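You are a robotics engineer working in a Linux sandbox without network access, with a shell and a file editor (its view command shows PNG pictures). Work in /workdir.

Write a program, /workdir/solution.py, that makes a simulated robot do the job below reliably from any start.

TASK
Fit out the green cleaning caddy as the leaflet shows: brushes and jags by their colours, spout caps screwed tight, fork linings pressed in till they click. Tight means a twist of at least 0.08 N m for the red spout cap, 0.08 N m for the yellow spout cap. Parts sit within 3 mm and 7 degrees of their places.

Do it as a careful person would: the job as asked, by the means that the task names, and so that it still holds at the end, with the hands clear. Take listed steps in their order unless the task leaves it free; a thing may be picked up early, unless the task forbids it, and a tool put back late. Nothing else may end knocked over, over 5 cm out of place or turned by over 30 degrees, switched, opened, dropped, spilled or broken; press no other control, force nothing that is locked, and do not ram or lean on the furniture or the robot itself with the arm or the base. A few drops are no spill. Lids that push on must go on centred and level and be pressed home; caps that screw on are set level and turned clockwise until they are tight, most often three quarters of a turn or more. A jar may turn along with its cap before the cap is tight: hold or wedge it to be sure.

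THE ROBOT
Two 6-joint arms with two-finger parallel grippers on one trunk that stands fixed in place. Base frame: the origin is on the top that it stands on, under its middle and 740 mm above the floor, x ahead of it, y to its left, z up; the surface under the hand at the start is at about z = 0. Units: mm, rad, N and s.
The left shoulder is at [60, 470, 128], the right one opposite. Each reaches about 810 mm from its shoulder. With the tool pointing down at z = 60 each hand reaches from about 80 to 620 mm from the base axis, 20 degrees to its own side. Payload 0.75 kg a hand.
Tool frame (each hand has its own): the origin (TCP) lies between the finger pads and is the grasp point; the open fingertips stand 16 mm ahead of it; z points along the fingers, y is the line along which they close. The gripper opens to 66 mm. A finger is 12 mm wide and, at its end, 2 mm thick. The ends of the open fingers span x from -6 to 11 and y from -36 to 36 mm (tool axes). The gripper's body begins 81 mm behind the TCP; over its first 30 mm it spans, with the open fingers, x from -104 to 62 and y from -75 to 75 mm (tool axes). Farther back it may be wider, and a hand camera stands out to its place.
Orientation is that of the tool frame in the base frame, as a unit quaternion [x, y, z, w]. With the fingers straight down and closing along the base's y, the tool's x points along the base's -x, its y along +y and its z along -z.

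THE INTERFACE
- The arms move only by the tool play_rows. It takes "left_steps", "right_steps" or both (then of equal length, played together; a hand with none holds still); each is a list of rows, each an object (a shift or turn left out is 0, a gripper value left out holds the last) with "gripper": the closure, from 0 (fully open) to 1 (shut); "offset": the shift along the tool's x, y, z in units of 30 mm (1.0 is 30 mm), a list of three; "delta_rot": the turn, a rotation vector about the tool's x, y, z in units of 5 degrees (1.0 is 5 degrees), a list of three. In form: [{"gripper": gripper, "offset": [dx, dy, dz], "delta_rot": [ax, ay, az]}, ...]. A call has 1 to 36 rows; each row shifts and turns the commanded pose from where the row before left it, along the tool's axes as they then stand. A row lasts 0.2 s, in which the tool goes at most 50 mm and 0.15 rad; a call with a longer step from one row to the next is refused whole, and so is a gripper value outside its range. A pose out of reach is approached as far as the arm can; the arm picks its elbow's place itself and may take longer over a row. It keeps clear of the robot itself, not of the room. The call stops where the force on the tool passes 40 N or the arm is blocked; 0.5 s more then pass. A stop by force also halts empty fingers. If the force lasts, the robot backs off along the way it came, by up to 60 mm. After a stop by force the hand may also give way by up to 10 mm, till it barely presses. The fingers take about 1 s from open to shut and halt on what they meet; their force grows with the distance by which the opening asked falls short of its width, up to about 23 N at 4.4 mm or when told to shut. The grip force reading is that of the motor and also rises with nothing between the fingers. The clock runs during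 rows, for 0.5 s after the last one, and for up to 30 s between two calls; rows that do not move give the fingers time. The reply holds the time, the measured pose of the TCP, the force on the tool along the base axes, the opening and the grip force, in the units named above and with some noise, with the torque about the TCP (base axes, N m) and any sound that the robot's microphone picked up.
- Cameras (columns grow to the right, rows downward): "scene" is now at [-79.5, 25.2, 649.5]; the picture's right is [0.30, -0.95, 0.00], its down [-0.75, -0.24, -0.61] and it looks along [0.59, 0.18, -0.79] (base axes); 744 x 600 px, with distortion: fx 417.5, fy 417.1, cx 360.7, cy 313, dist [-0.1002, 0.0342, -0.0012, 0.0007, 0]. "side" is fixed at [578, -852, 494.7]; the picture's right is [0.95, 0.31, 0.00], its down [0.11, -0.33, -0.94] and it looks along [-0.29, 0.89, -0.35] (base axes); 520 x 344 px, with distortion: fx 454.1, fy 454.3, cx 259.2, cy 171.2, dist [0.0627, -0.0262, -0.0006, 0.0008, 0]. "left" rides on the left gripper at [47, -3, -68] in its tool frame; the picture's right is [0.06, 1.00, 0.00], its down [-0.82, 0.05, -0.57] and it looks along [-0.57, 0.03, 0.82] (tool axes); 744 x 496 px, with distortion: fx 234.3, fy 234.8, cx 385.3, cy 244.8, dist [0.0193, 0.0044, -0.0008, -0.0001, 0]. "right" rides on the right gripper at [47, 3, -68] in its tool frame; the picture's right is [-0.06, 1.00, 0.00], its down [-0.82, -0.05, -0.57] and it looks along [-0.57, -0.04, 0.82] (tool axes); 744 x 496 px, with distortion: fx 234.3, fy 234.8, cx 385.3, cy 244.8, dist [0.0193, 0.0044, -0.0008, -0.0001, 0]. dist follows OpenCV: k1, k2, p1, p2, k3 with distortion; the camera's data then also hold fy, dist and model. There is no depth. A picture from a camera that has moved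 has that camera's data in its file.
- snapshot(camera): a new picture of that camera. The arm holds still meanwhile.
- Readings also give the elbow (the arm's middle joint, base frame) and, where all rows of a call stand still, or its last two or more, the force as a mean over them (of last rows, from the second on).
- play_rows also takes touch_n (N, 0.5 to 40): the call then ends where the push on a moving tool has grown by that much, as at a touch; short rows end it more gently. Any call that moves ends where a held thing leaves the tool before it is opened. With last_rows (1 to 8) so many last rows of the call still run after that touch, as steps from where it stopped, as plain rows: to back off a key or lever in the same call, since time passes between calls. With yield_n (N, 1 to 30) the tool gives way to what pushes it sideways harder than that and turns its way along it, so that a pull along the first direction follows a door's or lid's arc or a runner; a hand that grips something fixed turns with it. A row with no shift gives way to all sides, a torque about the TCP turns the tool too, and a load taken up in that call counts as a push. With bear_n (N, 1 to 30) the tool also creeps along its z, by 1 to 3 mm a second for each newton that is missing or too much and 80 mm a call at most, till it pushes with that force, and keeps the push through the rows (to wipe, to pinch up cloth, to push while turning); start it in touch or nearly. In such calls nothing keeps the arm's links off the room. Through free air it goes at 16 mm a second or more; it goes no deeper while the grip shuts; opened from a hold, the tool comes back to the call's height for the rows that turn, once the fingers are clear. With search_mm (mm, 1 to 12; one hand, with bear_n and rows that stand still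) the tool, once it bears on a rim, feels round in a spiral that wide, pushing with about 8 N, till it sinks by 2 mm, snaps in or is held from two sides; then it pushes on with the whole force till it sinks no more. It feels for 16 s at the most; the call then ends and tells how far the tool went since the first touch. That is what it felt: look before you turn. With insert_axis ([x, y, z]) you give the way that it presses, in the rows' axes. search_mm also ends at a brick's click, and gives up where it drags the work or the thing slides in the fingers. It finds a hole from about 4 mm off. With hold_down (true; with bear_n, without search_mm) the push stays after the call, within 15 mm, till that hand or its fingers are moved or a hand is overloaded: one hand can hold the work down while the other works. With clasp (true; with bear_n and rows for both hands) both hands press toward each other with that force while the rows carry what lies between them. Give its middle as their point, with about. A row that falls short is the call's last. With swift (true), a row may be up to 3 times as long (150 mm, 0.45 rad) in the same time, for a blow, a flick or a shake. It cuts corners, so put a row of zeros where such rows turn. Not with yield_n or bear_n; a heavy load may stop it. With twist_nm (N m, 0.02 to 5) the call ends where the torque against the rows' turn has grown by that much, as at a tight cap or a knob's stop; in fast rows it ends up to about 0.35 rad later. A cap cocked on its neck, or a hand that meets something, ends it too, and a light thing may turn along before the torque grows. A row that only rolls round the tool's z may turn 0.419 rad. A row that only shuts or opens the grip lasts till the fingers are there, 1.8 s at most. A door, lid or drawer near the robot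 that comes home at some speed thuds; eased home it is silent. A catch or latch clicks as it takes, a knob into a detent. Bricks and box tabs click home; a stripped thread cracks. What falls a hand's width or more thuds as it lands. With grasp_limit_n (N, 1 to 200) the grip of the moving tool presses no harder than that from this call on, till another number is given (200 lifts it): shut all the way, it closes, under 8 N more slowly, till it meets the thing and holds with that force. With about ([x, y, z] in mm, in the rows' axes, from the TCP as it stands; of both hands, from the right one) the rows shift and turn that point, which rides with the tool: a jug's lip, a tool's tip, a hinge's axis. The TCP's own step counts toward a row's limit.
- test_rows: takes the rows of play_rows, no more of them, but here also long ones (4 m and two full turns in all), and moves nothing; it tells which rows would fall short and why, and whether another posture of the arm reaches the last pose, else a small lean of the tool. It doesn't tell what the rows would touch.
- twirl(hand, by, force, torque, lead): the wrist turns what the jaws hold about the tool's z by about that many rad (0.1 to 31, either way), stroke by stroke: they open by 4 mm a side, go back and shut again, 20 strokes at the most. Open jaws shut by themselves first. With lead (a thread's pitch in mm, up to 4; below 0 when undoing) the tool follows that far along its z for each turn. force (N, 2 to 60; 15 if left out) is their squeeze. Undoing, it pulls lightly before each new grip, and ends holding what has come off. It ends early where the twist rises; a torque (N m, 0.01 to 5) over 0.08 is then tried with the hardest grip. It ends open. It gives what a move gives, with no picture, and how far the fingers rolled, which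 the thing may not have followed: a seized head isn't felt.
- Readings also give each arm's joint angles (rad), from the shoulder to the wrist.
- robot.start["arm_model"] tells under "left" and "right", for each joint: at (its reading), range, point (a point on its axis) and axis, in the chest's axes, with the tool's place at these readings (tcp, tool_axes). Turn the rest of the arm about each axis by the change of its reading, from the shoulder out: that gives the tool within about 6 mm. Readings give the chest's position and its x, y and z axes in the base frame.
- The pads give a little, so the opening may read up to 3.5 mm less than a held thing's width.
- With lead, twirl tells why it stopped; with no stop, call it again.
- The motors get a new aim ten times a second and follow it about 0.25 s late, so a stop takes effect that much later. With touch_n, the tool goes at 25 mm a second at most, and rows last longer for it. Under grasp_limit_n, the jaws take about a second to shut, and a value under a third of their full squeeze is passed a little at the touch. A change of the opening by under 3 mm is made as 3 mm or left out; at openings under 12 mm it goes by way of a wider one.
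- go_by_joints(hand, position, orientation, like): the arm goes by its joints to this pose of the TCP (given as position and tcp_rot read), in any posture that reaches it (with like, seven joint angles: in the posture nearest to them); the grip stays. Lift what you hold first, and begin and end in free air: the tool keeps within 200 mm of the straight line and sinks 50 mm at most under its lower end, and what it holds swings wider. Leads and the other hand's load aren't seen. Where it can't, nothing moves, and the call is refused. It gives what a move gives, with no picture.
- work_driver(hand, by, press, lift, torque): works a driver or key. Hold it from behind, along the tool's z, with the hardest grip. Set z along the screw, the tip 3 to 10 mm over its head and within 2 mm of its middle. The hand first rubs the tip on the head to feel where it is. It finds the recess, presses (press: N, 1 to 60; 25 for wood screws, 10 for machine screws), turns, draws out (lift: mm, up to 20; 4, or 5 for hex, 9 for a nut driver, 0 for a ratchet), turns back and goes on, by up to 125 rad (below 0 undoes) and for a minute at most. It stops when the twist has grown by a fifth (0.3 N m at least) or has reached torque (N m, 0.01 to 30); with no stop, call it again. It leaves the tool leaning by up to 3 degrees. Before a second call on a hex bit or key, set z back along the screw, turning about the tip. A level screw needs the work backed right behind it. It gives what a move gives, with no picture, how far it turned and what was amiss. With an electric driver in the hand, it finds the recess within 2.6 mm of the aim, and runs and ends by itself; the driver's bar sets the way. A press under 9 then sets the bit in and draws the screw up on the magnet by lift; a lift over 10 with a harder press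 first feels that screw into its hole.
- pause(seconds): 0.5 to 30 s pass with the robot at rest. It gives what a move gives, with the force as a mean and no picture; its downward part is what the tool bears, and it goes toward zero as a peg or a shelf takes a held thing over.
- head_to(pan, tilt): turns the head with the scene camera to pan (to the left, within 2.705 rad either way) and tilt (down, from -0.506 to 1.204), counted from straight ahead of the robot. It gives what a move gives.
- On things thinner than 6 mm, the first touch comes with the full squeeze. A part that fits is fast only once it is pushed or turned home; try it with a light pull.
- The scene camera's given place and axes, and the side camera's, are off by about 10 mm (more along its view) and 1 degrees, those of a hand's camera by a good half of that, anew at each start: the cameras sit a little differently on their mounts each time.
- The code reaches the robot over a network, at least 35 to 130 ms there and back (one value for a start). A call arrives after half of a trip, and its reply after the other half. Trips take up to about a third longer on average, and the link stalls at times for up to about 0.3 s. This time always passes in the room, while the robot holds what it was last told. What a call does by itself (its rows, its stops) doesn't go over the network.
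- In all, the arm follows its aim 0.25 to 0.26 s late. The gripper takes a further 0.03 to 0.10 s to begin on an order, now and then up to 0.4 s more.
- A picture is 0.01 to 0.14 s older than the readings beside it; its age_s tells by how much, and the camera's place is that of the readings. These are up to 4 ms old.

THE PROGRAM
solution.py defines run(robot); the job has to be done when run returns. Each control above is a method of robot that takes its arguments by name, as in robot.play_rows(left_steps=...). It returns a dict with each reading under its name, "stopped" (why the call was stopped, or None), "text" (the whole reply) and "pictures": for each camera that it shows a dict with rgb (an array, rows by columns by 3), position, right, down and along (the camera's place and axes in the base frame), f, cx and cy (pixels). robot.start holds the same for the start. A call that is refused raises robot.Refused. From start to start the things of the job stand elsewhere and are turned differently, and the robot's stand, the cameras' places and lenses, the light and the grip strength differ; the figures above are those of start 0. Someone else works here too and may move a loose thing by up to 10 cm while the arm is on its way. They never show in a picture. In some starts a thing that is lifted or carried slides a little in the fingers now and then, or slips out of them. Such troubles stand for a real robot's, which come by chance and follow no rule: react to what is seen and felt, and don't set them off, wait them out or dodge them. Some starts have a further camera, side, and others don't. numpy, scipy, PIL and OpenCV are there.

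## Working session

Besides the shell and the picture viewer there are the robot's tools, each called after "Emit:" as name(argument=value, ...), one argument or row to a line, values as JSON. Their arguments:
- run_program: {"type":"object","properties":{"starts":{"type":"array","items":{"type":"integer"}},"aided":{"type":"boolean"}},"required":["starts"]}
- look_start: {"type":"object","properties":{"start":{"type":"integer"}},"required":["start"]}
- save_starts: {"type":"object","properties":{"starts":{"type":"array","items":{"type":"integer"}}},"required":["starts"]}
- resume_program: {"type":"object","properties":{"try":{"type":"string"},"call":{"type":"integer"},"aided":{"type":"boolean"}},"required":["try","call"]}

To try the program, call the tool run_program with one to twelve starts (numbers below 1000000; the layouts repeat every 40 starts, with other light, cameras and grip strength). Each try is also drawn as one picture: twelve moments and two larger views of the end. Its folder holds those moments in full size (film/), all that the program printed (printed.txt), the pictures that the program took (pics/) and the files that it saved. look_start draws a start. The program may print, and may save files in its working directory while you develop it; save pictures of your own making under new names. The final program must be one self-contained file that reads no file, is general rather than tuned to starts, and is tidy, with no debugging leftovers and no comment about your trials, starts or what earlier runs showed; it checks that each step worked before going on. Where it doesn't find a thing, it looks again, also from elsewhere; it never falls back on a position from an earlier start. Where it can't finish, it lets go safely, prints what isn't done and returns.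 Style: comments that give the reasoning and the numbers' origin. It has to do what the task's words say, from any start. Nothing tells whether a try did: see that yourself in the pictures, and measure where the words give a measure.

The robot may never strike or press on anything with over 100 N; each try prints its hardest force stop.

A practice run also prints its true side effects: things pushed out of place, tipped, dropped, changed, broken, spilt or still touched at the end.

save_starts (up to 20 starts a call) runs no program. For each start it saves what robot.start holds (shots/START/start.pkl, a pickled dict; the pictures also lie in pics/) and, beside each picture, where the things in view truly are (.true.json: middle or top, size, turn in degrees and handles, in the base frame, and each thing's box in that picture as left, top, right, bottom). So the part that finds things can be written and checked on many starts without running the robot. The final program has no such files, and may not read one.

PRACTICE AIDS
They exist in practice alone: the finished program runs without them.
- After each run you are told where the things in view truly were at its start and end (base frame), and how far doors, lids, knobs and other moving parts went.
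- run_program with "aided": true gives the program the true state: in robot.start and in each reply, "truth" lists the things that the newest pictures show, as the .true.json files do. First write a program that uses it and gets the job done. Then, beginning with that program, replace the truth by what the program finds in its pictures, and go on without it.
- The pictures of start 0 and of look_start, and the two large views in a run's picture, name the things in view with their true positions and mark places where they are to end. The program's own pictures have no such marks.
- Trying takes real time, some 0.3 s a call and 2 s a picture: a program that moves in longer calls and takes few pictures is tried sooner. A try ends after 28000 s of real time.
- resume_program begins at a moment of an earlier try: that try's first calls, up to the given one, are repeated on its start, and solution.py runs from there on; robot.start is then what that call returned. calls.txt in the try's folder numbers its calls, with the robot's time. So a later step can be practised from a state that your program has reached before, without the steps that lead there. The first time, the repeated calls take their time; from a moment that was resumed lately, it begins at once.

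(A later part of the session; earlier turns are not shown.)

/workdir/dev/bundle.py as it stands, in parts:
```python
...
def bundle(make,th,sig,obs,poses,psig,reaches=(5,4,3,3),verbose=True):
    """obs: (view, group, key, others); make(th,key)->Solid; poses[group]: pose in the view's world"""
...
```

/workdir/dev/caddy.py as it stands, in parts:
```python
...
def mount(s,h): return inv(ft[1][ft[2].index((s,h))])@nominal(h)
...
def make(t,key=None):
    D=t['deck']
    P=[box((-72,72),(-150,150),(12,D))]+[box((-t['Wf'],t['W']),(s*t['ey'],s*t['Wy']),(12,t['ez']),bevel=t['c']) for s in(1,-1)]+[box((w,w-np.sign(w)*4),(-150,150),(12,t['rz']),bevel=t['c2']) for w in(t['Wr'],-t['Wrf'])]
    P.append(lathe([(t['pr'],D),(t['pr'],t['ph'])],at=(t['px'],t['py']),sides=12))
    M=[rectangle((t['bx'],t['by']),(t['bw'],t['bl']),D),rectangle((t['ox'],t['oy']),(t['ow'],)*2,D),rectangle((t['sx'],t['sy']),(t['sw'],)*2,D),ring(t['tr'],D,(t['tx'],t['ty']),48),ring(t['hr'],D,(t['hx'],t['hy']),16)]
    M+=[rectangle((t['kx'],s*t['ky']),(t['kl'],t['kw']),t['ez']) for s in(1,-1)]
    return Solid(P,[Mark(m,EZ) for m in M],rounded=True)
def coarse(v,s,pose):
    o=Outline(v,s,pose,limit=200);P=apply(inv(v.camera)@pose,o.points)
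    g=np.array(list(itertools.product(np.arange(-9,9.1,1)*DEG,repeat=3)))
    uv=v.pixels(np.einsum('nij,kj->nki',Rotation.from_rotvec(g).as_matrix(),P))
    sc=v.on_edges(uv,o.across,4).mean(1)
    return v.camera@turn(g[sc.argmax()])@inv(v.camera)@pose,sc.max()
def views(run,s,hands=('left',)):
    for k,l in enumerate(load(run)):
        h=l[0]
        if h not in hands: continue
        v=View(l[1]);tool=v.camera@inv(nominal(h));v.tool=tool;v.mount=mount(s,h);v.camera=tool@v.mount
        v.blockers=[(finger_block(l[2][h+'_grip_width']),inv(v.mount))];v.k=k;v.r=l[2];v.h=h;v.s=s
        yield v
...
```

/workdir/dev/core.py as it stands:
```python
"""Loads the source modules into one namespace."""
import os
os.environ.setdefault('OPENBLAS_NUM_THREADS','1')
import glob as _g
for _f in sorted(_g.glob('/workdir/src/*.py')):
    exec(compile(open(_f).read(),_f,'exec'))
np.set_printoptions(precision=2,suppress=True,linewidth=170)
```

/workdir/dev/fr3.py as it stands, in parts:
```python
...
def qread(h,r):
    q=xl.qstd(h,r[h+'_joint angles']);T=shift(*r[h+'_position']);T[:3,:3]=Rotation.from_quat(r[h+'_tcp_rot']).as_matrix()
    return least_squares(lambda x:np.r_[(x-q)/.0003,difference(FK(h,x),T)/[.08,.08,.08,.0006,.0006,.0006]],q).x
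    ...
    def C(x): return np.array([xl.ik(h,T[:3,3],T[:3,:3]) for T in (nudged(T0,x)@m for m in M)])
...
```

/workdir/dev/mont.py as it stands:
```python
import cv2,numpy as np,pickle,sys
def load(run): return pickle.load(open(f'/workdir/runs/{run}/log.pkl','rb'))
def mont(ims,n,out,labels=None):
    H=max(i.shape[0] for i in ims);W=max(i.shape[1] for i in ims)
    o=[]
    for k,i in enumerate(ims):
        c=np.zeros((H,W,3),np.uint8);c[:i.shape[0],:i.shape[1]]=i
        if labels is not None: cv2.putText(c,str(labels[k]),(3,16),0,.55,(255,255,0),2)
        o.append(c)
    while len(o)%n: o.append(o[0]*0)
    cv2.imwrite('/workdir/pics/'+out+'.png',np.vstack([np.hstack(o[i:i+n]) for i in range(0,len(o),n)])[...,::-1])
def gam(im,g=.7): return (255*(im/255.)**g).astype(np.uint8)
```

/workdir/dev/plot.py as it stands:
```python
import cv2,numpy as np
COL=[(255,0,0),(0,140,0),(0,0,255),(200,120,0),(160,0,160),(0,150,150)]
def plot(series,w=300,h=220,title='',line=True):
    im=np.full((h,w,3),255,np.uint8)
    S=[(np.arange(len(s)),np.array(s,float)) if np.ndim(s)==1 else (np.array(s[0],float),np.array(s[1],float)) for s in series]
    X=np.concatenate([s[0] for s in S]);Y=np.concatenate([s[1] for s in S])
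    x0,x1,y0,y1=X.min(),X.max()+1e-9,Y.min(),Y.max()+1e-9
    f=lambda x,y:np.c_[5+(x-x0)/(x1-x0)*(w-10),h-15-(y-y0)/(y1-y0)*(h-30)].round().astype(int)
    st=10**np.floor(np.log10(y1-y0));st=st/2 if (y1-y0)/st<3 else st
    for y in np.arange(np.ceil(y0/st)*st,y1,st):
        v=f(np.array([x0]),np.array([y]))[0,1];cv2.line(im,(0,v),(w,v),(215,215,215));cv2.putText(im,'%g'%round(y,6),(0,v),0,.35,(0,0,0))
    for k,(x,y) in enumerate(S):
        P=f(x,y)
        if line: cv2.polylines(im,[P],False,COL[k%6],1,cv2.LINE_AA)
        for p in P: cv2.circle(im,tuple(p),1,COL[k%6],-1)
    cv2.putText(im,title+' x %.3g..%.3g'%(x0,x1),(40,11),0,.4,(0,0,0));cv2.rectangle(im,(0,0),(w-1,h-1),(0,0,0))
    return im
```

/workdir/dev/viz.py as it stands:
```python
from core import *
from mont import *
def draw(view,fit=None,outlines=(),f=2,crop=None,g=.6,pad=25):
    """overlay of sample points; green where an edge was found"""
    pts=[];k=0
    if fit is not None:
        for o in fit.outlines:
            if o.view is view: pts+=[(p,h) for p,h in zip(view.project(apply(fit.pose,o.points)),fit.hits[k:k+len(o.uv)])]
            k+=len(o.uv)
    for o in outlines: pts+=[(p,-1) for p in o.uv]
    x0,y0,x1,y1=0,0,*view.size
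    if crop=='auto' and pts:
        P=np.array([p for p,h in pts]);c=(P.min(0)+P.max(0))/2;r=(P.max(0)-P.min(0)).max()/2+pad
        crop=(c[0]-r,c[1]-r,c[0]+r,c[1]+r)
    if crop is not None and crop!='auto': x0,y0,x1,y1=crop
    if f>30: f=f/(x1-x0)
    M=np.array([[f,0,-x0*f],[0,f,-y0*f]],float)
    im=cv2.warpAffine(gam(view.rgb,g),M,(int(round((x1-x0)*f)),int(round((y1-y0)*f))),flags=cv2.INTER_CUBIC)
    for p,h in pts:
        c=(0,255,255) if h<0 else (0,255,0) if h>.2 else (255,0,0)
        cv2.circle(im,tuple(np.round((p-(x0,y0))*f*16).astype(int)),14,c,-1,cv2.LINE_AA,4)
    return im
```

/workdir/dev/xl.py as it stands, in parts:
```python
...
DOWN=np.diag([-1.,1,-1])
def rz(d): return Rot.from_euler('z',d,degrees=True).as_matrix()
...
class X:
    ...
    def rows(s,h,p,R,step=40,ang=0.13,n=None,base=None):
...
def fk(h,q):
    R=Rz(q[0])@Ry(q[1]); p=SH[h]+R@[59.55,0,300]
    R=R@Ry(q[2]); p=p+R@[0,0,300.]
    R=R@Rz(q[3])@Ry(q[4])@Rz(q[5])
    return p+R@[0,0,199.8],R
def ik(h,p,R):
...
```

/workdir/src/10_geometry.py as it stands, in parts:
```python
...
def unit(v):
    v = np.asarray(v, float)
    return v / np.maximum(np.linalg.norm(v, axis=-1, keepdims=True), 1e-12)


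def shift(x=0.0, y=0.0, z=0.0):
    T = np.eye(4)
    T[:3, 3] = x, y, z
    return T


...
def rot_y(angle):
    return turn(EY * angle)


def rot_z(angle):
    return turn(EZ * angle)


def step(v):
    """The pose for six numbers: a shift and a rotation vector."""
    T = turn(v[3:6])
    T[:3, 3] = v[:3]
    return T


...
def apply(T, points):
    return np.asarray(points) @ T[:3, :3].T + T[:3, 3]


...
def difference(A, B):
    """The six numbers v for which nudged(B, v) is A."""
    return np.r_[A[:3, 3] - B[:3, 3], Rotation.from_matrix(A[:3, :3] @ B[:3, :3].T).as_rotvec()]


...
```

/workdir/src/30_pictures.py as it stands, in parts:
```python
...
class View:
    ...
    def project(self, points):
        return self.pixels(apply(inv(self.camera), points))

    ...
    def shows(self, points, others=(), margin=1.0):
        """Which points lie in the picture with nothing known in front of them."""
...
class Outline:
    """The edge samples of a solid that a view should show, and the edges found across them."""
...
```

View /workdir/pics/a.png

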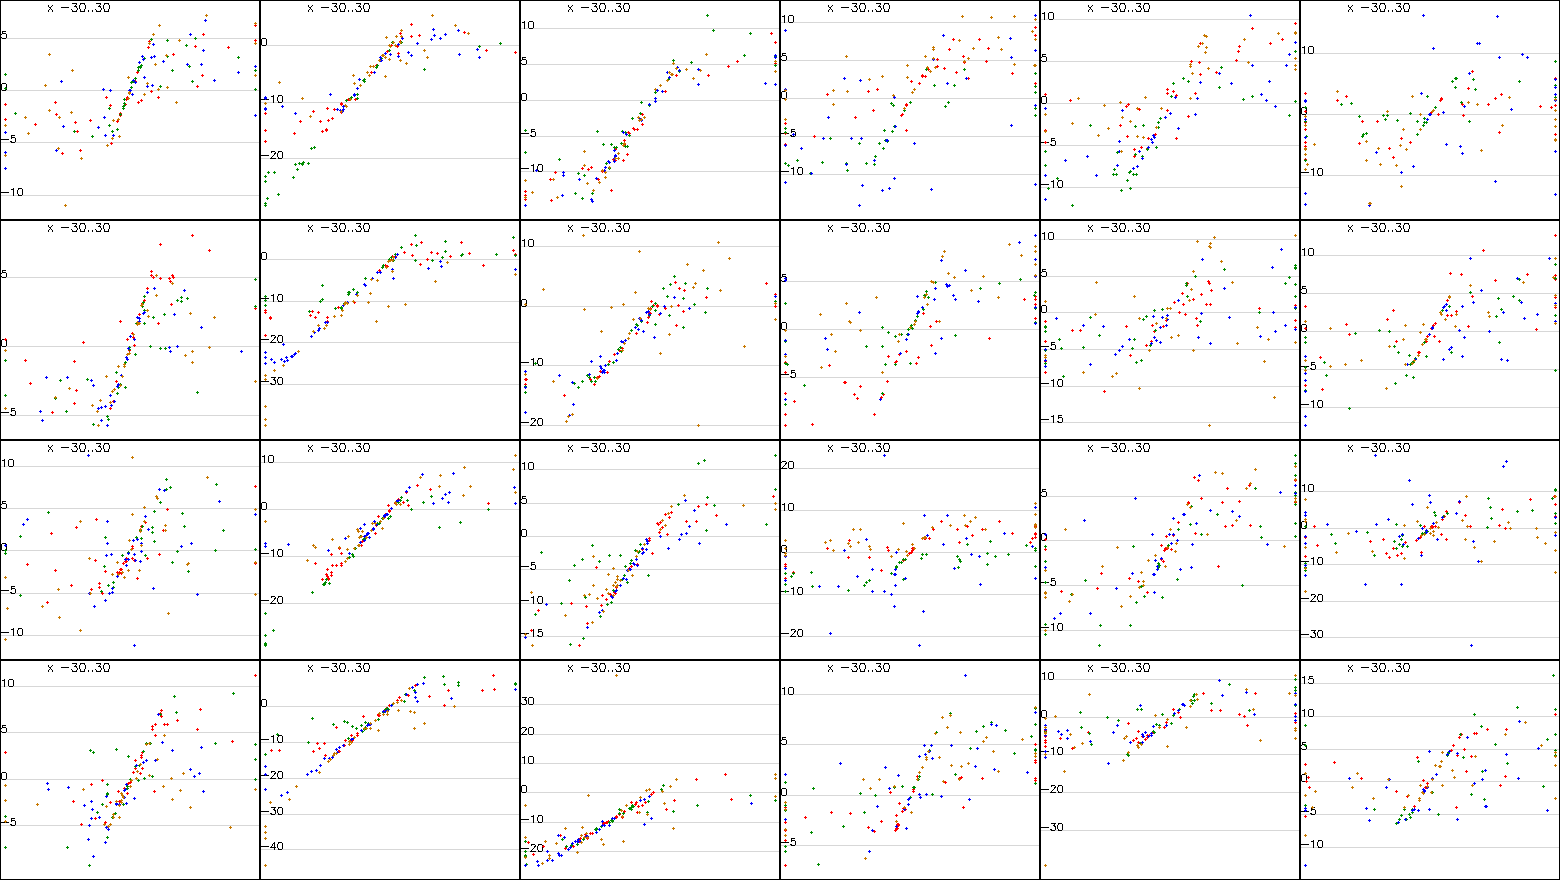

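```bash
cd /workdir; cat > solution.py <<'E'
import sys,os
sys.path.insert(0,'/workdir/dev')
from xl import *
def run(robot):
    x=X(robot); rng=np.random.default_rng(int(robot.start['left_position'][0]*10)); L=[]
    H=('left','right')
    def both(Q,still=0,n=None,tag=''):
        P={h:fk(h,Q[h]) for h in H}
        m=n or max(len(x.rows(h,*P[h])) for h in H)
        x.last=robot.play_rows(**{h+'_steps':x.rows(h,*P[h],n=m)+[{}]*still for h in H})
        x.cmd=P
        L.append((tag,dict(Q),m,still,{k:v for k,v in x.last.items() if k!='pictures'}))
        if x.last['stopped']: print(x.last['stopped'])
    b={'left':((300,230,200),rz(-30)@DOWN),'right':((330,-130,220),rz(50)@DOWN)}
    for h in H:
        r=robot.go_by_joints(hand=h,position=list(b[h][0]),orientation=list(Rot.from_matrix(b[h][1]).as_quat()))
        print(r['text'][:60],r[h+'_position'],r['t']); x.cmd[h]=(np.array(b[h][0],float),b[h][1])
    Q0={h:ik(h,np.array(b[h][0],float),b[h][1]) for h in H}
    both(Q0,tag='base')
    for i in range(4): both(Q0,still=4,tag='wait')
    for a in list(range(1,25))+list(range(23,-16,-1)):
        both({h:Q0[h]+a*.0012 for h in H},tag='ramp')
    Q=dict(Q0)
    for n in (3,8):
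      for i in range(30):
        Q={h:Q0[h]+.7*(Q[h]-Q0[h])+.025*rng.normal(size=6) for h in H}
        both(Q,n=n,tag='rand%d'%n)
        if i%5==0: both(Q,still=4,tag='wait')
    pickle.dump((L,{k:v for k,v in robot.start.items() if k!='pictures'}),open('log.pkl','wb'))
E
```

```text
(no output)
```

Emit:
run_program(
  starts=[4],
)

```text
start 4: the program ran to its end; ended at 178 s after 142 calls; force stops 0; side effects: none; picture: runs/007_start4/film.png
truly, at the start (base frame, mm): caddy fork middle [445.0, 425.0, 85.0], turned -90.0 degrees; caddy fork middle [445.0, 495.0, 85.0], turned -90.0 degrees; three colour tip block middle [327.0, 444.0, 32.0], turned -113.0 degrees; red bore brush middle [455.0, 162.0, 56.0], turned -90.0 degrees; yellow bore brush middle [455.0, 330.0, 56.0], turned -90.0 degrees; blue bore brush middle [455.0, 106.0, 56.0], turned -90.0 degrees; red patch jag middle [455.0, 50.0, 47.0], turned -90.0 degrees; yellow patch jag middle [455.0, 218.0, 47.0], turned -90.0 degrees; blue patch jag middle [455.0, 274.0, 47.0], turned -90.0 degrees; square solvent bottle middle [468.0, -175.0, 55.0], turned -76.0 degrees; square oil bottle middle [527.0, -52.0, 40.0], turned -173.0 degrees; patch tin middle [208.0, -161.0, 27.0], turned 114.0 degrees; wooden rod handle middle [410.0, -205.0, 71.0], turned -90.0 degrees; brass rod guide middle [393.0, -55.0, 27.0], turned 171.0 degrees; orange fork lining middle [475.0, 573.0, 25.0], turned 100.0 degrees; orange fork lining middle [364.0, 559.0, 25.0], turned 86.0 degrees
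truly, at the end (base frame, mm): caddy fork middle [445.0, 425.0, 85.0], turned -90.0 degrees; caddy fork middle [445.0, 495.0, 85.0], turned -90.0 degrees; three colour tip block middle [327.0, 444.0, 32.0], turned -113.0 degrees; red bore brush middle [455.0, 162.0, 56.0], turned -90.0 degrees; yellow bore brush middle [455.0, 330.0, 56.0], turned -90.0 degrees; blue bore brush middle [455.0, 106.0, 56.0], turned -90.0 degrees; red patch jag middle [455.0, 50.0, 47.0], turned -90.0 degrees; yellow patch jag middle [455.0, 218.0, 47.0], turned -90.0 degrees; blue patch jag middle [455.0, 274.0, 47.0], turned -90.0 degrees; square solvent bottle middle [468.0, -175.0, 55.0], turned -76.0 degrees; square oil bottle middle [527.0, -52.0, 40.0], turned -173.0 degrees; patch tin middle [208.0, -161.0, 27.0], turned 114.0 degrees; wooden rod handle middle [410.0, -205.0, 71.0], turned -90.0 degrees; brass rod guide middle [393.0, -55.0, 27.0], turned 171.0 degrees; orange fork lining middle [475.0, 573.0, 25.0], turned 100.0 degrees; orange fork lining middle [364.0, 559.0, 25.0], turned 86.0 degrees
t: 1.2
left_position: [300.0, 231.5, 199.2]
left_tcp_rot: [0 [300.0, 231.5, 199.2] 1.2
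t: 3.0
left_position: [299.9, 231.7, 198.4]
left_tcp_rot: [0 [328.8, -131.8, 213.6] 3.0
```

```bash
cd /workdir/dev; cat > fr4.py <<'E'
from fr3 import *
L,st=load('007_start4');I=[]
for h in('left','right'):
    Q=np.array([qread(h,l[4]) for l in L]);C=np.array([l[1][h] for l in L]);tag=np.array([l[0] for l in L])
    for j in range(6): I.append(plot([1000*(C-C[0])[:68,j],1000*(Q-C[0])[:68,j]],260,220))
    for j in range(6): I.append(plot([(np.clip(1000*(C[1:]-Q[:-1]),-50,50)[tag[1:]==t,j],1000*(C-Q)[1:][tag[1:]==t,j]) for t in('rand3','rand8','wait')],260,220,line=False))
mont(I,6,'a')
E
python3 fr4.py
```

```text
(no output)
```

View /workdir/pics/a.png

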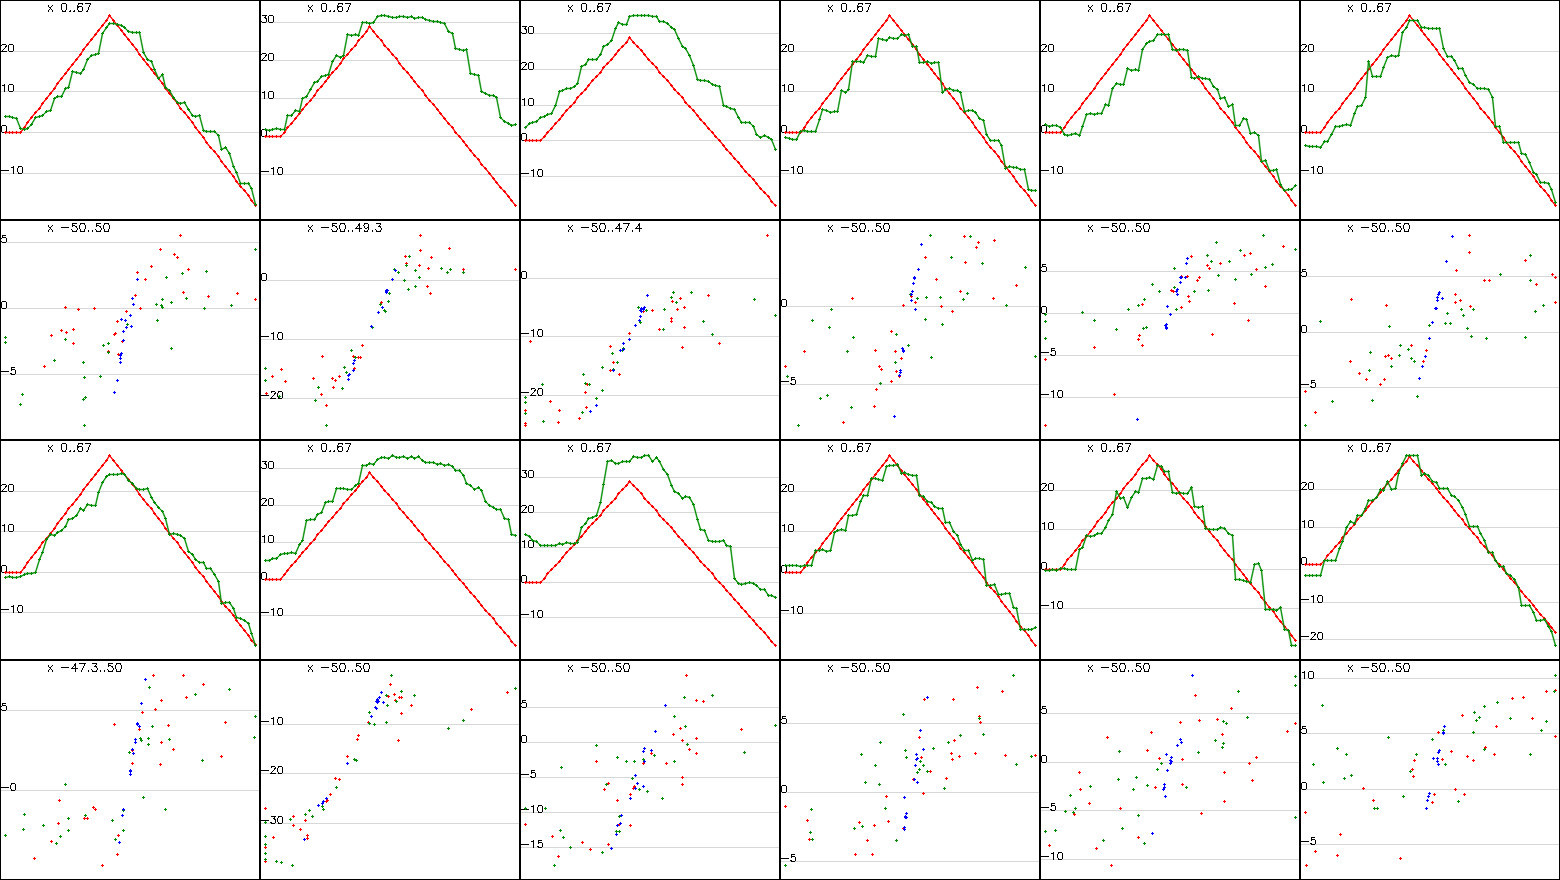

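```bash
cd /workdir/dev; cat > /tmp/ls.py <<'E'
import sys;sys.path.insert(0,'/workdir/dev')
from mont import *
for s in (0,4,8):
    L=load(f'005_start{s}')
    print(s,[(k,l[0][0],*np.round(l[2][l[0]+'_position']).astype(int).tolist()) for k,l in enumerate(L) if k>=(30 if s<8 else 24)])
L=load('005_start0')
mont([gam(L[k][1]['rgb'])[:330,110:660] for k in range(30,42)],3,'a',list(range(30,42)))
E
python3 /tmp/ls.py
```

```text
0 [(30, 'l', 411, 300, 129), (31, 'l', 409, 192, 124), (32, 'l', 408, 81, 123), (33, 'l', 200, 492, 98), (34, 'l', 215, 466, 93), (35, 'l', 364, 569, 171), (36, 'l', 385, 532, 176), (37, 'l', 427, 449, 279), (38, 'l', 449, 411, 283), (39, 'l', 453, 483, 282), (40, 'r', 198, -85, 123), (41, 'r', 226, -109, 126), (42, 'r', 440, -199, 126), (43, 'r', 467, -224, 134), (44, 'r', 203, 17, 93), (45, 'r', 232, -7, 94), (46, 'r', 442, -296, 152), (47, 'r', 469, -321, 157), (48, 'r', 398, -156, 135), (49, 'r', 398, -156, 133), (50, 'r', 398, -157, 132)]
4 [(30, 'l', 410, 299, 126), (31, 'l', 410, 190, 124), (32, 'l', 408, 82, 125), (33, 'l', 297, 446, 98), (34, 'l', 312, 418, 95), (35, 'l', 336, 560, 87), (36, 'l', 348, 528, 87), (37, 'l', 406, 460, 188), (38, 'l', 429, 425, 190), (39, 'l', 431, 497, 189), (40, 'r', 431, -192, 123), (41, 'r', 461, -215, 134), (42, 'r', 173, -175, 113), (43, 'r', 202, -202, 107), (44, 'r', 359, -72, 96), (45, 'r', 385, -95, 98), (46, 'r', 375, -222, 152), (47, 'r', 401, -246, 159), (48, 'r', 328, -80, 136), (49, 'r', 330, -81, 134), (50, 'r', 330, -81, 134)]
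8 [(24, 'l', 409, 349, 127), (25, 'l', 410, 241, 125), (26, 'l', 409, 131, 125), (27, 'l', 174, 586, 95), (28, 'l', 193, 559, 94), (29, 'l', 367, 622, 182), (30, 'l', 389, 587, 186), (31, 'l', 434, 501, 288), (32, 'l', 455, 466, 293), (33, 'l', 456, 537, 292), (34, 'r', 284, -68, 124), (35, 'r', 312, -93, 124), (36, 'r', 172, -46, 122), (37, 'r', 204, -71, 125), (38, 'r', 176, 12, 209), (39, 'r', 195, -21, 200), (40, 'r', 284, -228, 207), (41, 'r', 308, -262, 205), (42, 'r', 355, -248, 252), (43, 'r', 376, -280, 252), (44, 'r', 350, -100, 222), (45, 'r', 350, -101, 224), (46, 'r', 352, -100, 224)]
```

View /workdir/pics/a.png

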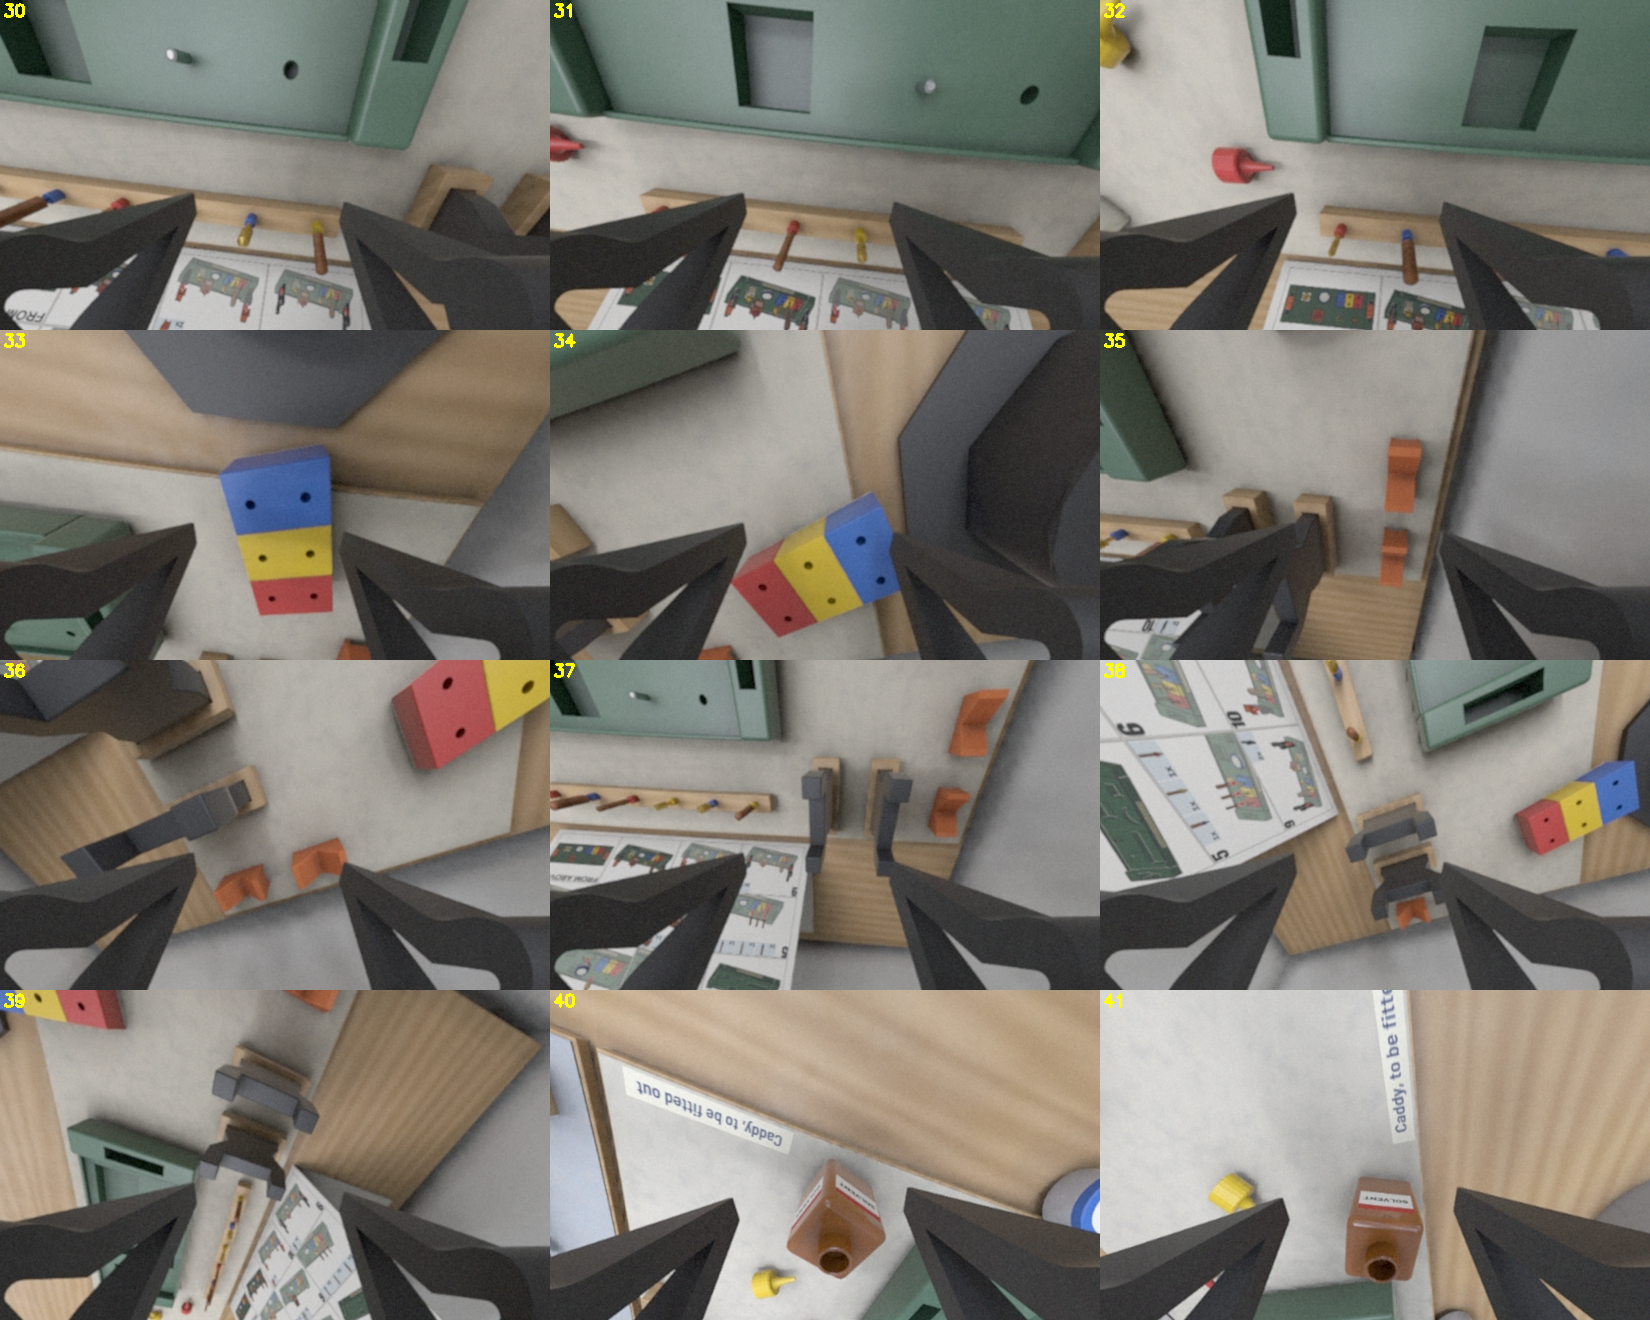

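```bash
cd /workdir; cat > src/20_kinematics.py <<'E'
# ======================================================================================
# The arms' kinematics. Joint angles are those of the right arm; the left one reads its
# waist and its two rolls with the opposite sign. Lengths are those of robot.start["arm_model"].
# ======================================================================================

HANDS = ("left", "right")
SHOULDER = {"left": np.array([60.0, 470.0, 128.0]), "right": np.array([60.0, -470.0, 128.0])}
JOINT_SIGNS = {"left": np.array([-1, 1, 1, -1, 1, -1]), "right": np.ones(6)}
JOINT_RANGE = np.array([(-3.054, 3.054), (-1.815, 1.222), (0.035, 3.107),
                        (-3.054, 3.054), (-1.833, 2.199), (-3.054, 3.054)])
UPPER_ARM, FOREARM, HAND = np.array([59.55, 0.0, 300.0]), 300.0, 199.8
DOWN = rot_y(np.pi)  # the tool's orientation with the fingers straight down


def spins(axis, angles):
    """Rotation matrices about a coordinate axis (1 for y, 2 for z) for an array of angles."""
    R = np.zeros(np.shape(angles) + (3, 3))
    i, j = (axis + 1) % 3, (axis + 2) % 3
    R[..., axis, axis] = 1
    R[..., i, i] = R[..., j, j] = np.cos(angles)
    R[..., j, i] = np.sin(angles)
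    R[..., i, j] = -R[..., j, i]
    return R


def chain(hand, q):
    """Elbow, wrist and the tool's pose for joint angles q (any number of them at once)."""
    q = np.moveaxis(np.asarray(q, float), -1, 0)
    R = spins(2, q[0]) @ spins(1, q[1])
    elbow = SHOULDER[hand] + R @ UPPER_ARM
    R = R @ spins(1, q[2])
    wrist = elbow + FOREARM * R[..., 2]
    tool = np.zeros(q.shape[1:] + (4, 4))
    tool[..., :3, :3] = R @ spins(2, q[3]) @ spins(1, q[4]) @ spins(2, q[5])
    tool[..., :3, 3] = wrist + HAND * tool[..., :3, 2]
    tool[..., 3, 3] = 1
    return elbow, wrist, tool


def forward(hand, q):
    return chain(hand, q)[2]


def inverse(hand, tool):
    """Joint angles for tool poses, elbow up and wrist bent as at the start; NaN out of reach."""
    wrist = tool[..., :3, 3] - HAND * tool[..., :3, 2] - SHOULDER[hand]
    out, up = np.hypot(wrist[..., 0], wrist[..., 1]), wrist[..., 2]
    upper, kink = np.linalg.norm(UPPER_ARM), np.arctan2(UPPER_ARM[0], UPPER_ARM[2])
    with np.errstate(invalid="ignore"):
        bend = np.arccos((out ** 2 + up ** 2 - upper ** 2 - FOREARM ** 2) / (2 * upper * FOREARM))
    waist = np.arctan2(wrist[..., 1], wrist[..., 0])
    shoulder = np.arctan2(out, up) - np.arctan2(FOREARM * np.sin(bend), upper + FOREARM * np.cos(bend)) - kink
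    M = np.swapaxes(spins(2, waist) @ spins(1, shoulder + bend + kink), -1, -2) @ tool[..., :3, :3]
    return np.stack([waist, shoulder, bend + kink, np.arctan2(M[..., 1, 2], M[..., 0, 2]),
                     np.arccos(np.clip(M[..., 2, 2], -1, 1)), np.arctan2(M[..., 2, 1], -M[..., 2, 0])], -1)


def jacobian(hand, q):
    """Shift and turn of the tool per rad of each joint."""
    tools = forward(hand, q + np.vstack([np.zeros(6), np.eye(6) * 1e-5]))
    return np.array([difference(T, tools[0]) for T in tools[1:]]).T / 1e-5


def leverage(q):
    """Gravity's torque on shoulder, elbow and wrist pitch, as the lever of the weight beyond in m."""
    elbow, wrist, tool = chain("left", np.r_[0.0, q[1:]])
    middle = (wrist + tool[:3, 3]) / 2
    beyond = 0.25 * elbow + 0.25 * wrist + 0.5 * middle
    pitch_axis = (spins(1, q[1] + q[2]) @ spins(2, q[3]))[:, 1]
    roll_axis = unit(wrist - elbow)
    lever = np.cross(middle - wrist, -EZ)
    return np.array([0, beyond[0] - SHOULDER["left"][0], beyond[0] - elbow[0], lever @ roll_axis, lever @ pitch_axis, 0]) / 1000
E
cd dev; cat > cad2.py <<'E'
from caddy import *
S=make(th);obs=[];poses=[]
for s,sh in((0,0),(4,0),(8,50)):
    for v in views(f'005_start{s}',s,('left','right')):
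        if v.k in(0,) or v.k>=12:
            p0=shift(311,187+sh,0)
            if len(Outline(v,S,p0).uv)<120: continue
            fs=[]
            for d in((0,0,0),(8,0,0),(-8,0,0),(0,8,0),(0,-8,0),(0,0,8),(0,0,-8)):
                p,sc=coarse(v,S,shift(*d)@p0)
                fs.append(Fit([(v,S)],lambda x:p@step(x),[8,8,8,.04,.04,.04],reaches=(12,10,8,6,4)))
                if fs[-1].support>.75: break
            f=max(fs,key=lambda f:f.support)
            print(s,v.k,v.h[0],'%.2f'%(f.support),f.count,end=' | ')
            if f.support>.55: obs.append((v,len(poses),0,()));poses.append(f.pose)
t,P,sup=bundle(make,th,{'*':1,'deck':.001,'by':.001,'oy':.001,'bx':.001},obs,poses,[5,5,5,.03,.03,.03],reaches=(6,4,4,3))
S=make(t);O=[]
for o,p in zip(obs,P):
    f=Fit([(o[0],S)],lambda x:p@step(x),[8,8,8,.04,.04,.04],reaches=(3,))
    O.append((o[0].s,o[0].k,o[0].h,o[0].tool,o[0].mount,f.pose,f.information,f.support,f.count))
pickle.dump((t,O),open('caddy.pkl','wb'))
E
time python3 cad2.py
```

```text
0 0 l 0.93 400 | 0 18 l 0.97 380 | 0 19 l 0.96 399 | 0 20 l 0.98 391 | 0 21 l 0.93 362 | 0 22 l 0.73 372 | 0 23 l 0.78 378 | 0 24 l 0.92 373 | 0 25 l 0.94 390 | 0 26 l 0.83 396 | 0 27 l 0.88 381 | 0 28 l 0.91 400 | 0 29 l 0.90 386 | 0 30 l 0.89 301 | 0 31 l 0.74 347 | 0 32 l 0.83 307 | 0 35 l 0.75 207 | 0 37 l 0.88 252 | 0 38 l 0.82 215 | 0 39 l 0.48 249 | 0 40 r 0.90 148 | 0 41 r 0.72 400 | 0 43 r 0.79 191 | 0 44 r 0.82 396 | 0 45 r 0.74 400 | 0 47 r 0.74 199 | 0 50 r 0.80 400 | 4 0 l 0.94 400 | 4 18 l 0.90 355 | 4 19 l 0.93 363 | 4 20 l 0.97 365 | 4 21 l 0.89 356 | 4 22 l 0.85 374 | 4 23 l 0.76 387 | 4 24 l 0.91 346 | 4 25 l 0.65 389 | 4 26 l 0.90 373 | 4 27 l 0.86 356 | 4 28 l 0.92 400 | 4 29 l 0.91 389 | 4 30 l 0.87 223 | 4 31 l 0.87 267 | 4 32 l 0.87 239 | 4 33 l 0.86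 159 | 4 34 l 0.97 128 | 4 37 l 0.97 172 | 4 39 l 0.70 178 | 4 41 r 0.81 242 | 4 43 r 0.77 370 | 4 44 r 0.79 117 | 4 45 r 0.82 400 | 4 47 r 0.84 351 | 4 48 r 0.81 252 | 4 49 r 0.93 185 | 4 50 r 0.87 400 | 8 0 l 0.97 400 | 8 12 l 0.97 345 | 8 13 l 0.80 342 | 8 14 l 0.98 349 | 8 15 l 0.82 339 | 8 16 l 0.84 372 | 8 17 l 0.79 377 | 8 18 l 0.94 341 | 8 19 l 0.79 387 | 8 20 l 0.92 359 | 8 21 l 0.86 356 | 8 22 l 0.81 400 | 8 23 l 0.93 389 | 8 24 l 0.88 212 | 8 25 l 0.76 263 | 8 26 l 0.92 222 | 8 31 l 0.81 256 | 8 33 l 0.74 264 | 8 35 r 0.83 400 | 8 36 r 0.86 152 | 8 37 r 0.77 400 | 8 38 r 0.79 297 | 8 39 r 0.79 400 | 8 41 r 0.90 225 | 8 44 r 0.83 86 | 8 45 r 0.79 217 | 8 46 r 0.92 307 | rms 0.31 support [0.63 0.85 0.92 1.  ]
bx=-32.00(0.00) by=75.00(0.00) bw=57.23(0.02) bl=106.20(0.02) tx=-35.97(0.01) ty=-27.97(0.01) tr=25.58(0.01) ox=-29.97(0.02) oy=-102.00(0.00) ow=35.17(0.02) sx=38.01(0.02) sy=-39.95(0.02) sw=45.16(0.02) hx=42.01(0.03) hy=105.04(0.03) hr=4.37(0.02) px=42.03(0.03) py=45.06(0.03) pr=2.67(0.02) ph=62.77(0.07) kx=-0.03(0.02) ky=162.04(0.02) kw=16.80(0.02) kl=70.82(0.04) ez=62.07(0.02) W=74.49(0.03) Wf=74.62(0.03) Wy=178.47(0.04) ey=145.32(0.04) rz=48.57(0.04) deck=42.00(0.00) c=2.36(0.03) c2=-0.30(0.02) Wr=74.72(0.03) Wrf=74.75(0.03)
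real	0m41.745s
user	0m40.703s
sys	0m0.914s
```

```bash
cd /workdir/dev; cat > kin1.py <<'E'
from viz import *
from scipy.optimize import least_squares
t,O=pickle.load(open('caddy.pkl','rb'))
D=[]
for s,k,h,tool,m,p,info,su,n in O:
    if su>.72 and n>200:
        q=inverse(h,tool);C=np.linalg.inv(info)
        D.append(((0,4,8).index(s),HANDS.index(h),k,q,inv(p)@tool@m,m,50*(s==8),su,C,leverage(q)))
print(len(D))
def res(x,comp,raw=False):
    off=x[:36].reshape(3,2,6);cad=x[36:48].reshape(3,4);mt=x[48:84].reshape(3,2,6);r=[]
    for i,h,k,q,T,m,sh,su,C,lev in D:
        cp=shift(311+cad[i,0],187+sh+cad[i,1],cad[i,2])@rot_z(cad[i,3])
        qq=q+off[i,h]+comp*x[84:90]*lev+comp*x[90:96]*np.tanh(lev/.01)
        r.append(difference(cp@T@inv(m),forward(HANDS[h],qq)@m@step(mt[i,h])@inv(m))*[1,1,1,200,200,200])
    if raw: return np.array(r)
    return np.r_[np.ravel(r),(mt/[.5,.5,.7,.004,.004,.004]).ravel(),x[:36]/.05,x[84:90]/.2,x[90:]/.01]
for comp in(0,1):
    x=least_squares(res,np.zeros(96),args=(comp,),loss='soft_l1',x_scale='jac',max_nfev=15).x
    print(np.degrees(x[:36]).reshape(6,6),'\n',x[36:48].reshape(3,4)*[1,1,1,57],'\n',x[48:84].reshape(6,6)*[1,1,1,57,57,57],x[84:90]*1000,x[90:]*1000)
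    R=res(x,comp,True)*[1,1,1,.286,.286,.286];print('mad',np.median(np.abs(R),0)*1.48,'max',np.abs(R).max(0))
for d,r in zip(D,R):
    if d[0]==0: print(d[0],d[1],d[2],'%.2f'%d[7],d[3],r,np.sqrt(np.diag(d[8]))[:3])
E
time python3 kin1.py
```

```text
69
[[ 1.   -0.02 -0.26 -4.83 -1.36  1.54]
 [-0.33 -0.33  0.65 -0.62  0.63 -2.77]
 [-1.2   0.01  0.02  3.07  1.31 -2.22]
 [-0.42 -0.1   0.2   2.35  1.66 -0.78]
 [-0.92  0.    0.07  1.1  -1.26 -3.99]
 [ 0.5   0.69 -1.09 -3.05  1.99  0.03]] 
 [[ 2.09 -4.31 -0.36 -0.66]
 [-6.28  4.29  0.8  -0.2 ]
 [ 0.64  2.34  0.3  -0.29]] 
 [[-0.49  0.2   0.12  0.13 -0.1  -0.01]
 [-0.05 -0.45 -0.47 -0.16 -0.03 -0.02]
 [-0.91 -0.08 -0.16  0.01  0.01  0.05]
 [ 0.07  0.26  2.3  -0.28 -0.11 -0.07]
 [-0.63 -0.09  0.01  0.08  0.02  0.04]
 [ 2.22  0.59  0.66  0.22 -0.13 -0.28]] [0. 0. 0. 0. 0. 0.] [0. 0. 0. 0. 0. 0.]
mad [0.6  0.56 0.67 0.18 0.16 0.07] max [18.08 23.5  93.55  3.61  3.09  0.46]
[[ 1.04  0.55 -0.42 -4.84 -1.48  1.59]
 [-0.42  0.15  0.75 -0.6   0.42 -2.84]
 [-1.36  0.37 -0.05  3.08  1.28 -2.3 ]
 [-0.36  0.16  0.6   2.33  1.37 -0.59]
 [-0.95  0.31 -0.02  1.13 -1.26 -4.07]
 [ 0.46  1.11 -1.21 -3.02  2.09 -0.  ]] 
 [[ 2.92 -4.73 -1.74 -0.69]
 [-6.88  3.5   0.5  -0.32]
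 [ 0.76  2.12  0.22 -0.28]] 
 [[-0.49  0.09  0.22  0.13 -0.12  0.01]
 [-0.08 -0.45 -0.55 -0.17 -0.06 -0.03]
 [-0.84 -0.07 -0.17  0.02 -0.01  0.07]
 [ 0.1   0.43  0.88 -0.33 -0.1  -0.08]
 [-0.58 -0.06 -0.03  0.1  -0.01  0.05]
 [ 2.16  0.48  0.68  0.17 -0.14 -0.3 ]] [ -0.   -21.98   5.43 -20.48 -95.83  -0.  ] [ 0.    1.75 -0.2   0.05  3.3   0.  ]
mad [0.68 0.49 0.59 0.17 0.17 0.07] max [17.94 23.61 93.39  3.6   3.12  0.46]
0 0 0 0.96 [-0.69 -0.04  1.57  0.    1.61 -0.69] [-0.66  0.19  0.12  0.01 -0.39  0.03] [0.08 0.04 0.08]
0 0 18 0.98 [-0.57 -0.04  2.03  0.01  1.16 -0.57] [-0.1  -0.5  -0.24 -0.02 -0.07 -0.03] [0.04 0.02 0.03]
0 0 19 0.97 [-0.78  0.14  1.8   0.01  1.2  -0.79] [-0.04 -0.35  0.11 -0.04 -0.06 -0.03] [0.04 0.03 0.02]
0 0 20 0.99 [-0.94  0.38  1.45  0.01  1.32 -0.94] [-0.13 -0.15  0.26  0.07 -0.11 -0.01] [0.04 0.02 0.06]
0 0 21 0.97 [-0.94  0.4   1.47  0.01  1.27  0.11] [-0.29  0.18  0.32 -0.1  -0.    0.03] [0.04 0.03 0.07]
0 0 22 0.91 [-0.82  0.23  1.76  0.01  1.17  0.74] [-0.44  0.38  0.7  -0.15 -0.17  0.05] [0.03 0.03 0.04]
0 0 23 0.84 [-0.67  0.07  1.97  0.01  1.11  1.42] [-0.26  0.31  0.01 -0.19  0.05 -0.08] [0.05 0.03 0.05]
0 0 24 0.97 [-0.74 -0.03  2.09  0.01  1.09 -1.79] [ 0.36 -0.04  0.25  0.03  0.11 -0.01] [0.04 0.03 0.06]
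0 0 25 0.95 [-0.93  0.17  1.82  0.01  1.15 -2.51] [0.57 0.11 0.52 0.05 0.13 0.01] [0.03 0.03 0.04]
0 0 26 0.73 [-1.17  0.09  2.05  0.64  0.9  -1.56] [ 0.48  0.49  0.64 -0.28 -0.06 -0.16] [0.05 0.03 0.04]
0 0 27 0.74 [-0.91  0.16  1.9   0.27  1.43 -0.99] [ 1.1   0.17  0.29 -0.36  0.39 -0.15] [0.03 0.04 0.11]
0 0 28 0.96 [-0.56  0.15  1.62 -0.17  1.67 -0.55] [ 0.34 -0.08 -0.31  0.16  0.03 -0.05] [0.06 0.04 0.06]
0 0 29 0.93 [-0.64  0.15  1.65 -0.44  1.32 -0.02] [-0.37  0.26  0.09  0.05  0.02  0.01] [0.06 0.05 0.1 ]
0 0 30 0.95 [-0.45  0.14  1.72 -0.    1.27 -0.45] [ 0.23 -0.7  -0.99 -0.    0.25  0.02] [0.14 0.03 0.15]
0 0 31 0.83 [-0.67  0.33  1.46  0.    1.35 -0.67] [-0.08 -0.75 -0.58 -0.01  0.12 -0.01] [0.09 0.04 0.11]
0 0 32 0.84 [-0.84  0.62  0.99  0.    1.53 -0.84] [ 0.05 -0.47 -0.21  0.11  0.12  0.05] [0.11 0.04 0.13]
0 0 35 0.81 [ 0.33 -0.11  1.89 -0.02  1.36  0.37] [-0.33  0.73  2.8   0.38  0.12  0.04] [0.27 0.31 0.51]
0 0 37 0.92 [-0.05  0.04  1.35 -0.01  1.75 -0.02] [ 1.86  0.11 -2.66 -0.26  0.45  0.07] [0.26 0.27 0.38]
0 0 38 0.82 [-0.15  0.13  1.22 -0.    1.78 -1.34] [-4.26  0.25 -7.71 -0.35 -0.11  0.04] [0.31 0.11 0.62]
0 1 41 0.74 [ 1.15  0.18  1.68 -0.02  1.29 -0.24] [ 0.43  0.33 -0.19  0.26 -0.12  0.11] [0.14 0.36 0.16]
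0 1 44 0.75 [ 1.29  0.59  1.16 -0.01  1.42  0.95] [-1.78  0.44  0.42 -0.32 -0.24 -0.46] [0.18 0.08 0.12]
0 1 45 0.72 [ 1.22  0.54  1.24 -0.02  1.39 -0.18] [-0.3  -1.21  0.16 -0.02  0.25  0.05] [0.08 0.14 0.08]
0 1 50 0.80 [ 0.75  0.37  1.38 -0.01  1.39 -0.82] [ 1.17 -0.59 -0.43  0.14  0.09  0.12] [0.13 0.44 0.17]
real	0m21.826s
user	0m21.672s
sys	0m0.056s
```

```bash
cd /workdir/dev; cat >> kin1.py <<'E'
x=least_squares(lambda x:np.r_[res(x,0),x[36:48]/np.tile([1,1,.2,.002],3)],np.zeros(96),loss='soft_l1',x_scale='jac',max_nfev=15).x
pickle.dump(x,open('kin1.pkl','wb'))
E
python3 kin1.py >/dev/null; cat > cal5.py <<'E'
from caddy import *
import json,glob
X=pickle.load(open('/workdir/dev/kin1.pkl','rb'))
def cviews(s):
    i=(0,4,8).index(s)
    for v in views(f'005_start{s}',s,HANDS):
        h=HANDS.index(v.h);q=inverse(v.h,v.tool)+X[:36].reshape(3,2,6)[i,h]
        v.tool=forward(v.h,q);v.camera=v.tool@v.mount@step(X[48:84].reshape(3,2,6)[i,h]);yield v
def truth(s):
    T={}
    for f in glob.glob(f'/workdir/shots/{s}/pics/*.true.json'):
        for t in json.load(open(f))['things']: T[(t['name'],tuple(t['centre']))]=t
    return list(T.values())
def crops(c,r,V,n=4,size=330,g=.65):
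    L=[]
    for v in V:
        if v.shows(np.array([c],float))[0]: L.append((np.linalg.norm(v.camera[:3,3]-c),v))
    L.sort(key=lambda l:l[0]);out=[]
    for d,v in L[:n]:
        p=v.project(np.array(c,float));R=r*v.f/apply(inv(v.camera),c)[2]
        im=draw(v,f=size,crop=(p[0]-R,p[1]-R,p[0]+R,p[1]+R),g=g);cv2.putText(im,'%d/%d %d'%(v.s,v.k,d),(3,15),0,.5,(255,255,0),1);out.append(im)
    return out
E
cat > /tmp/c.py <<'E'
import sys;sys.path.insert(0,'/workdir/dev')
from cal5 import *
V={s:list(cviews(s)) for s in(0,4,8)};I=[]
for name,r,n in(('square solvent bottle',55,2),('square oil bottle',55,2),('patch tin',40,2),('brass rod guide',25,2)):
    for s,m in zip(V,(2,2,1)):
        for t in truth(s):
            if t['name']==name: I+=crops(t['centre'],r,V[s],m)
mont(I,5,'a')
E
python3 /tmp/c.py
```

```text
(no output)
```

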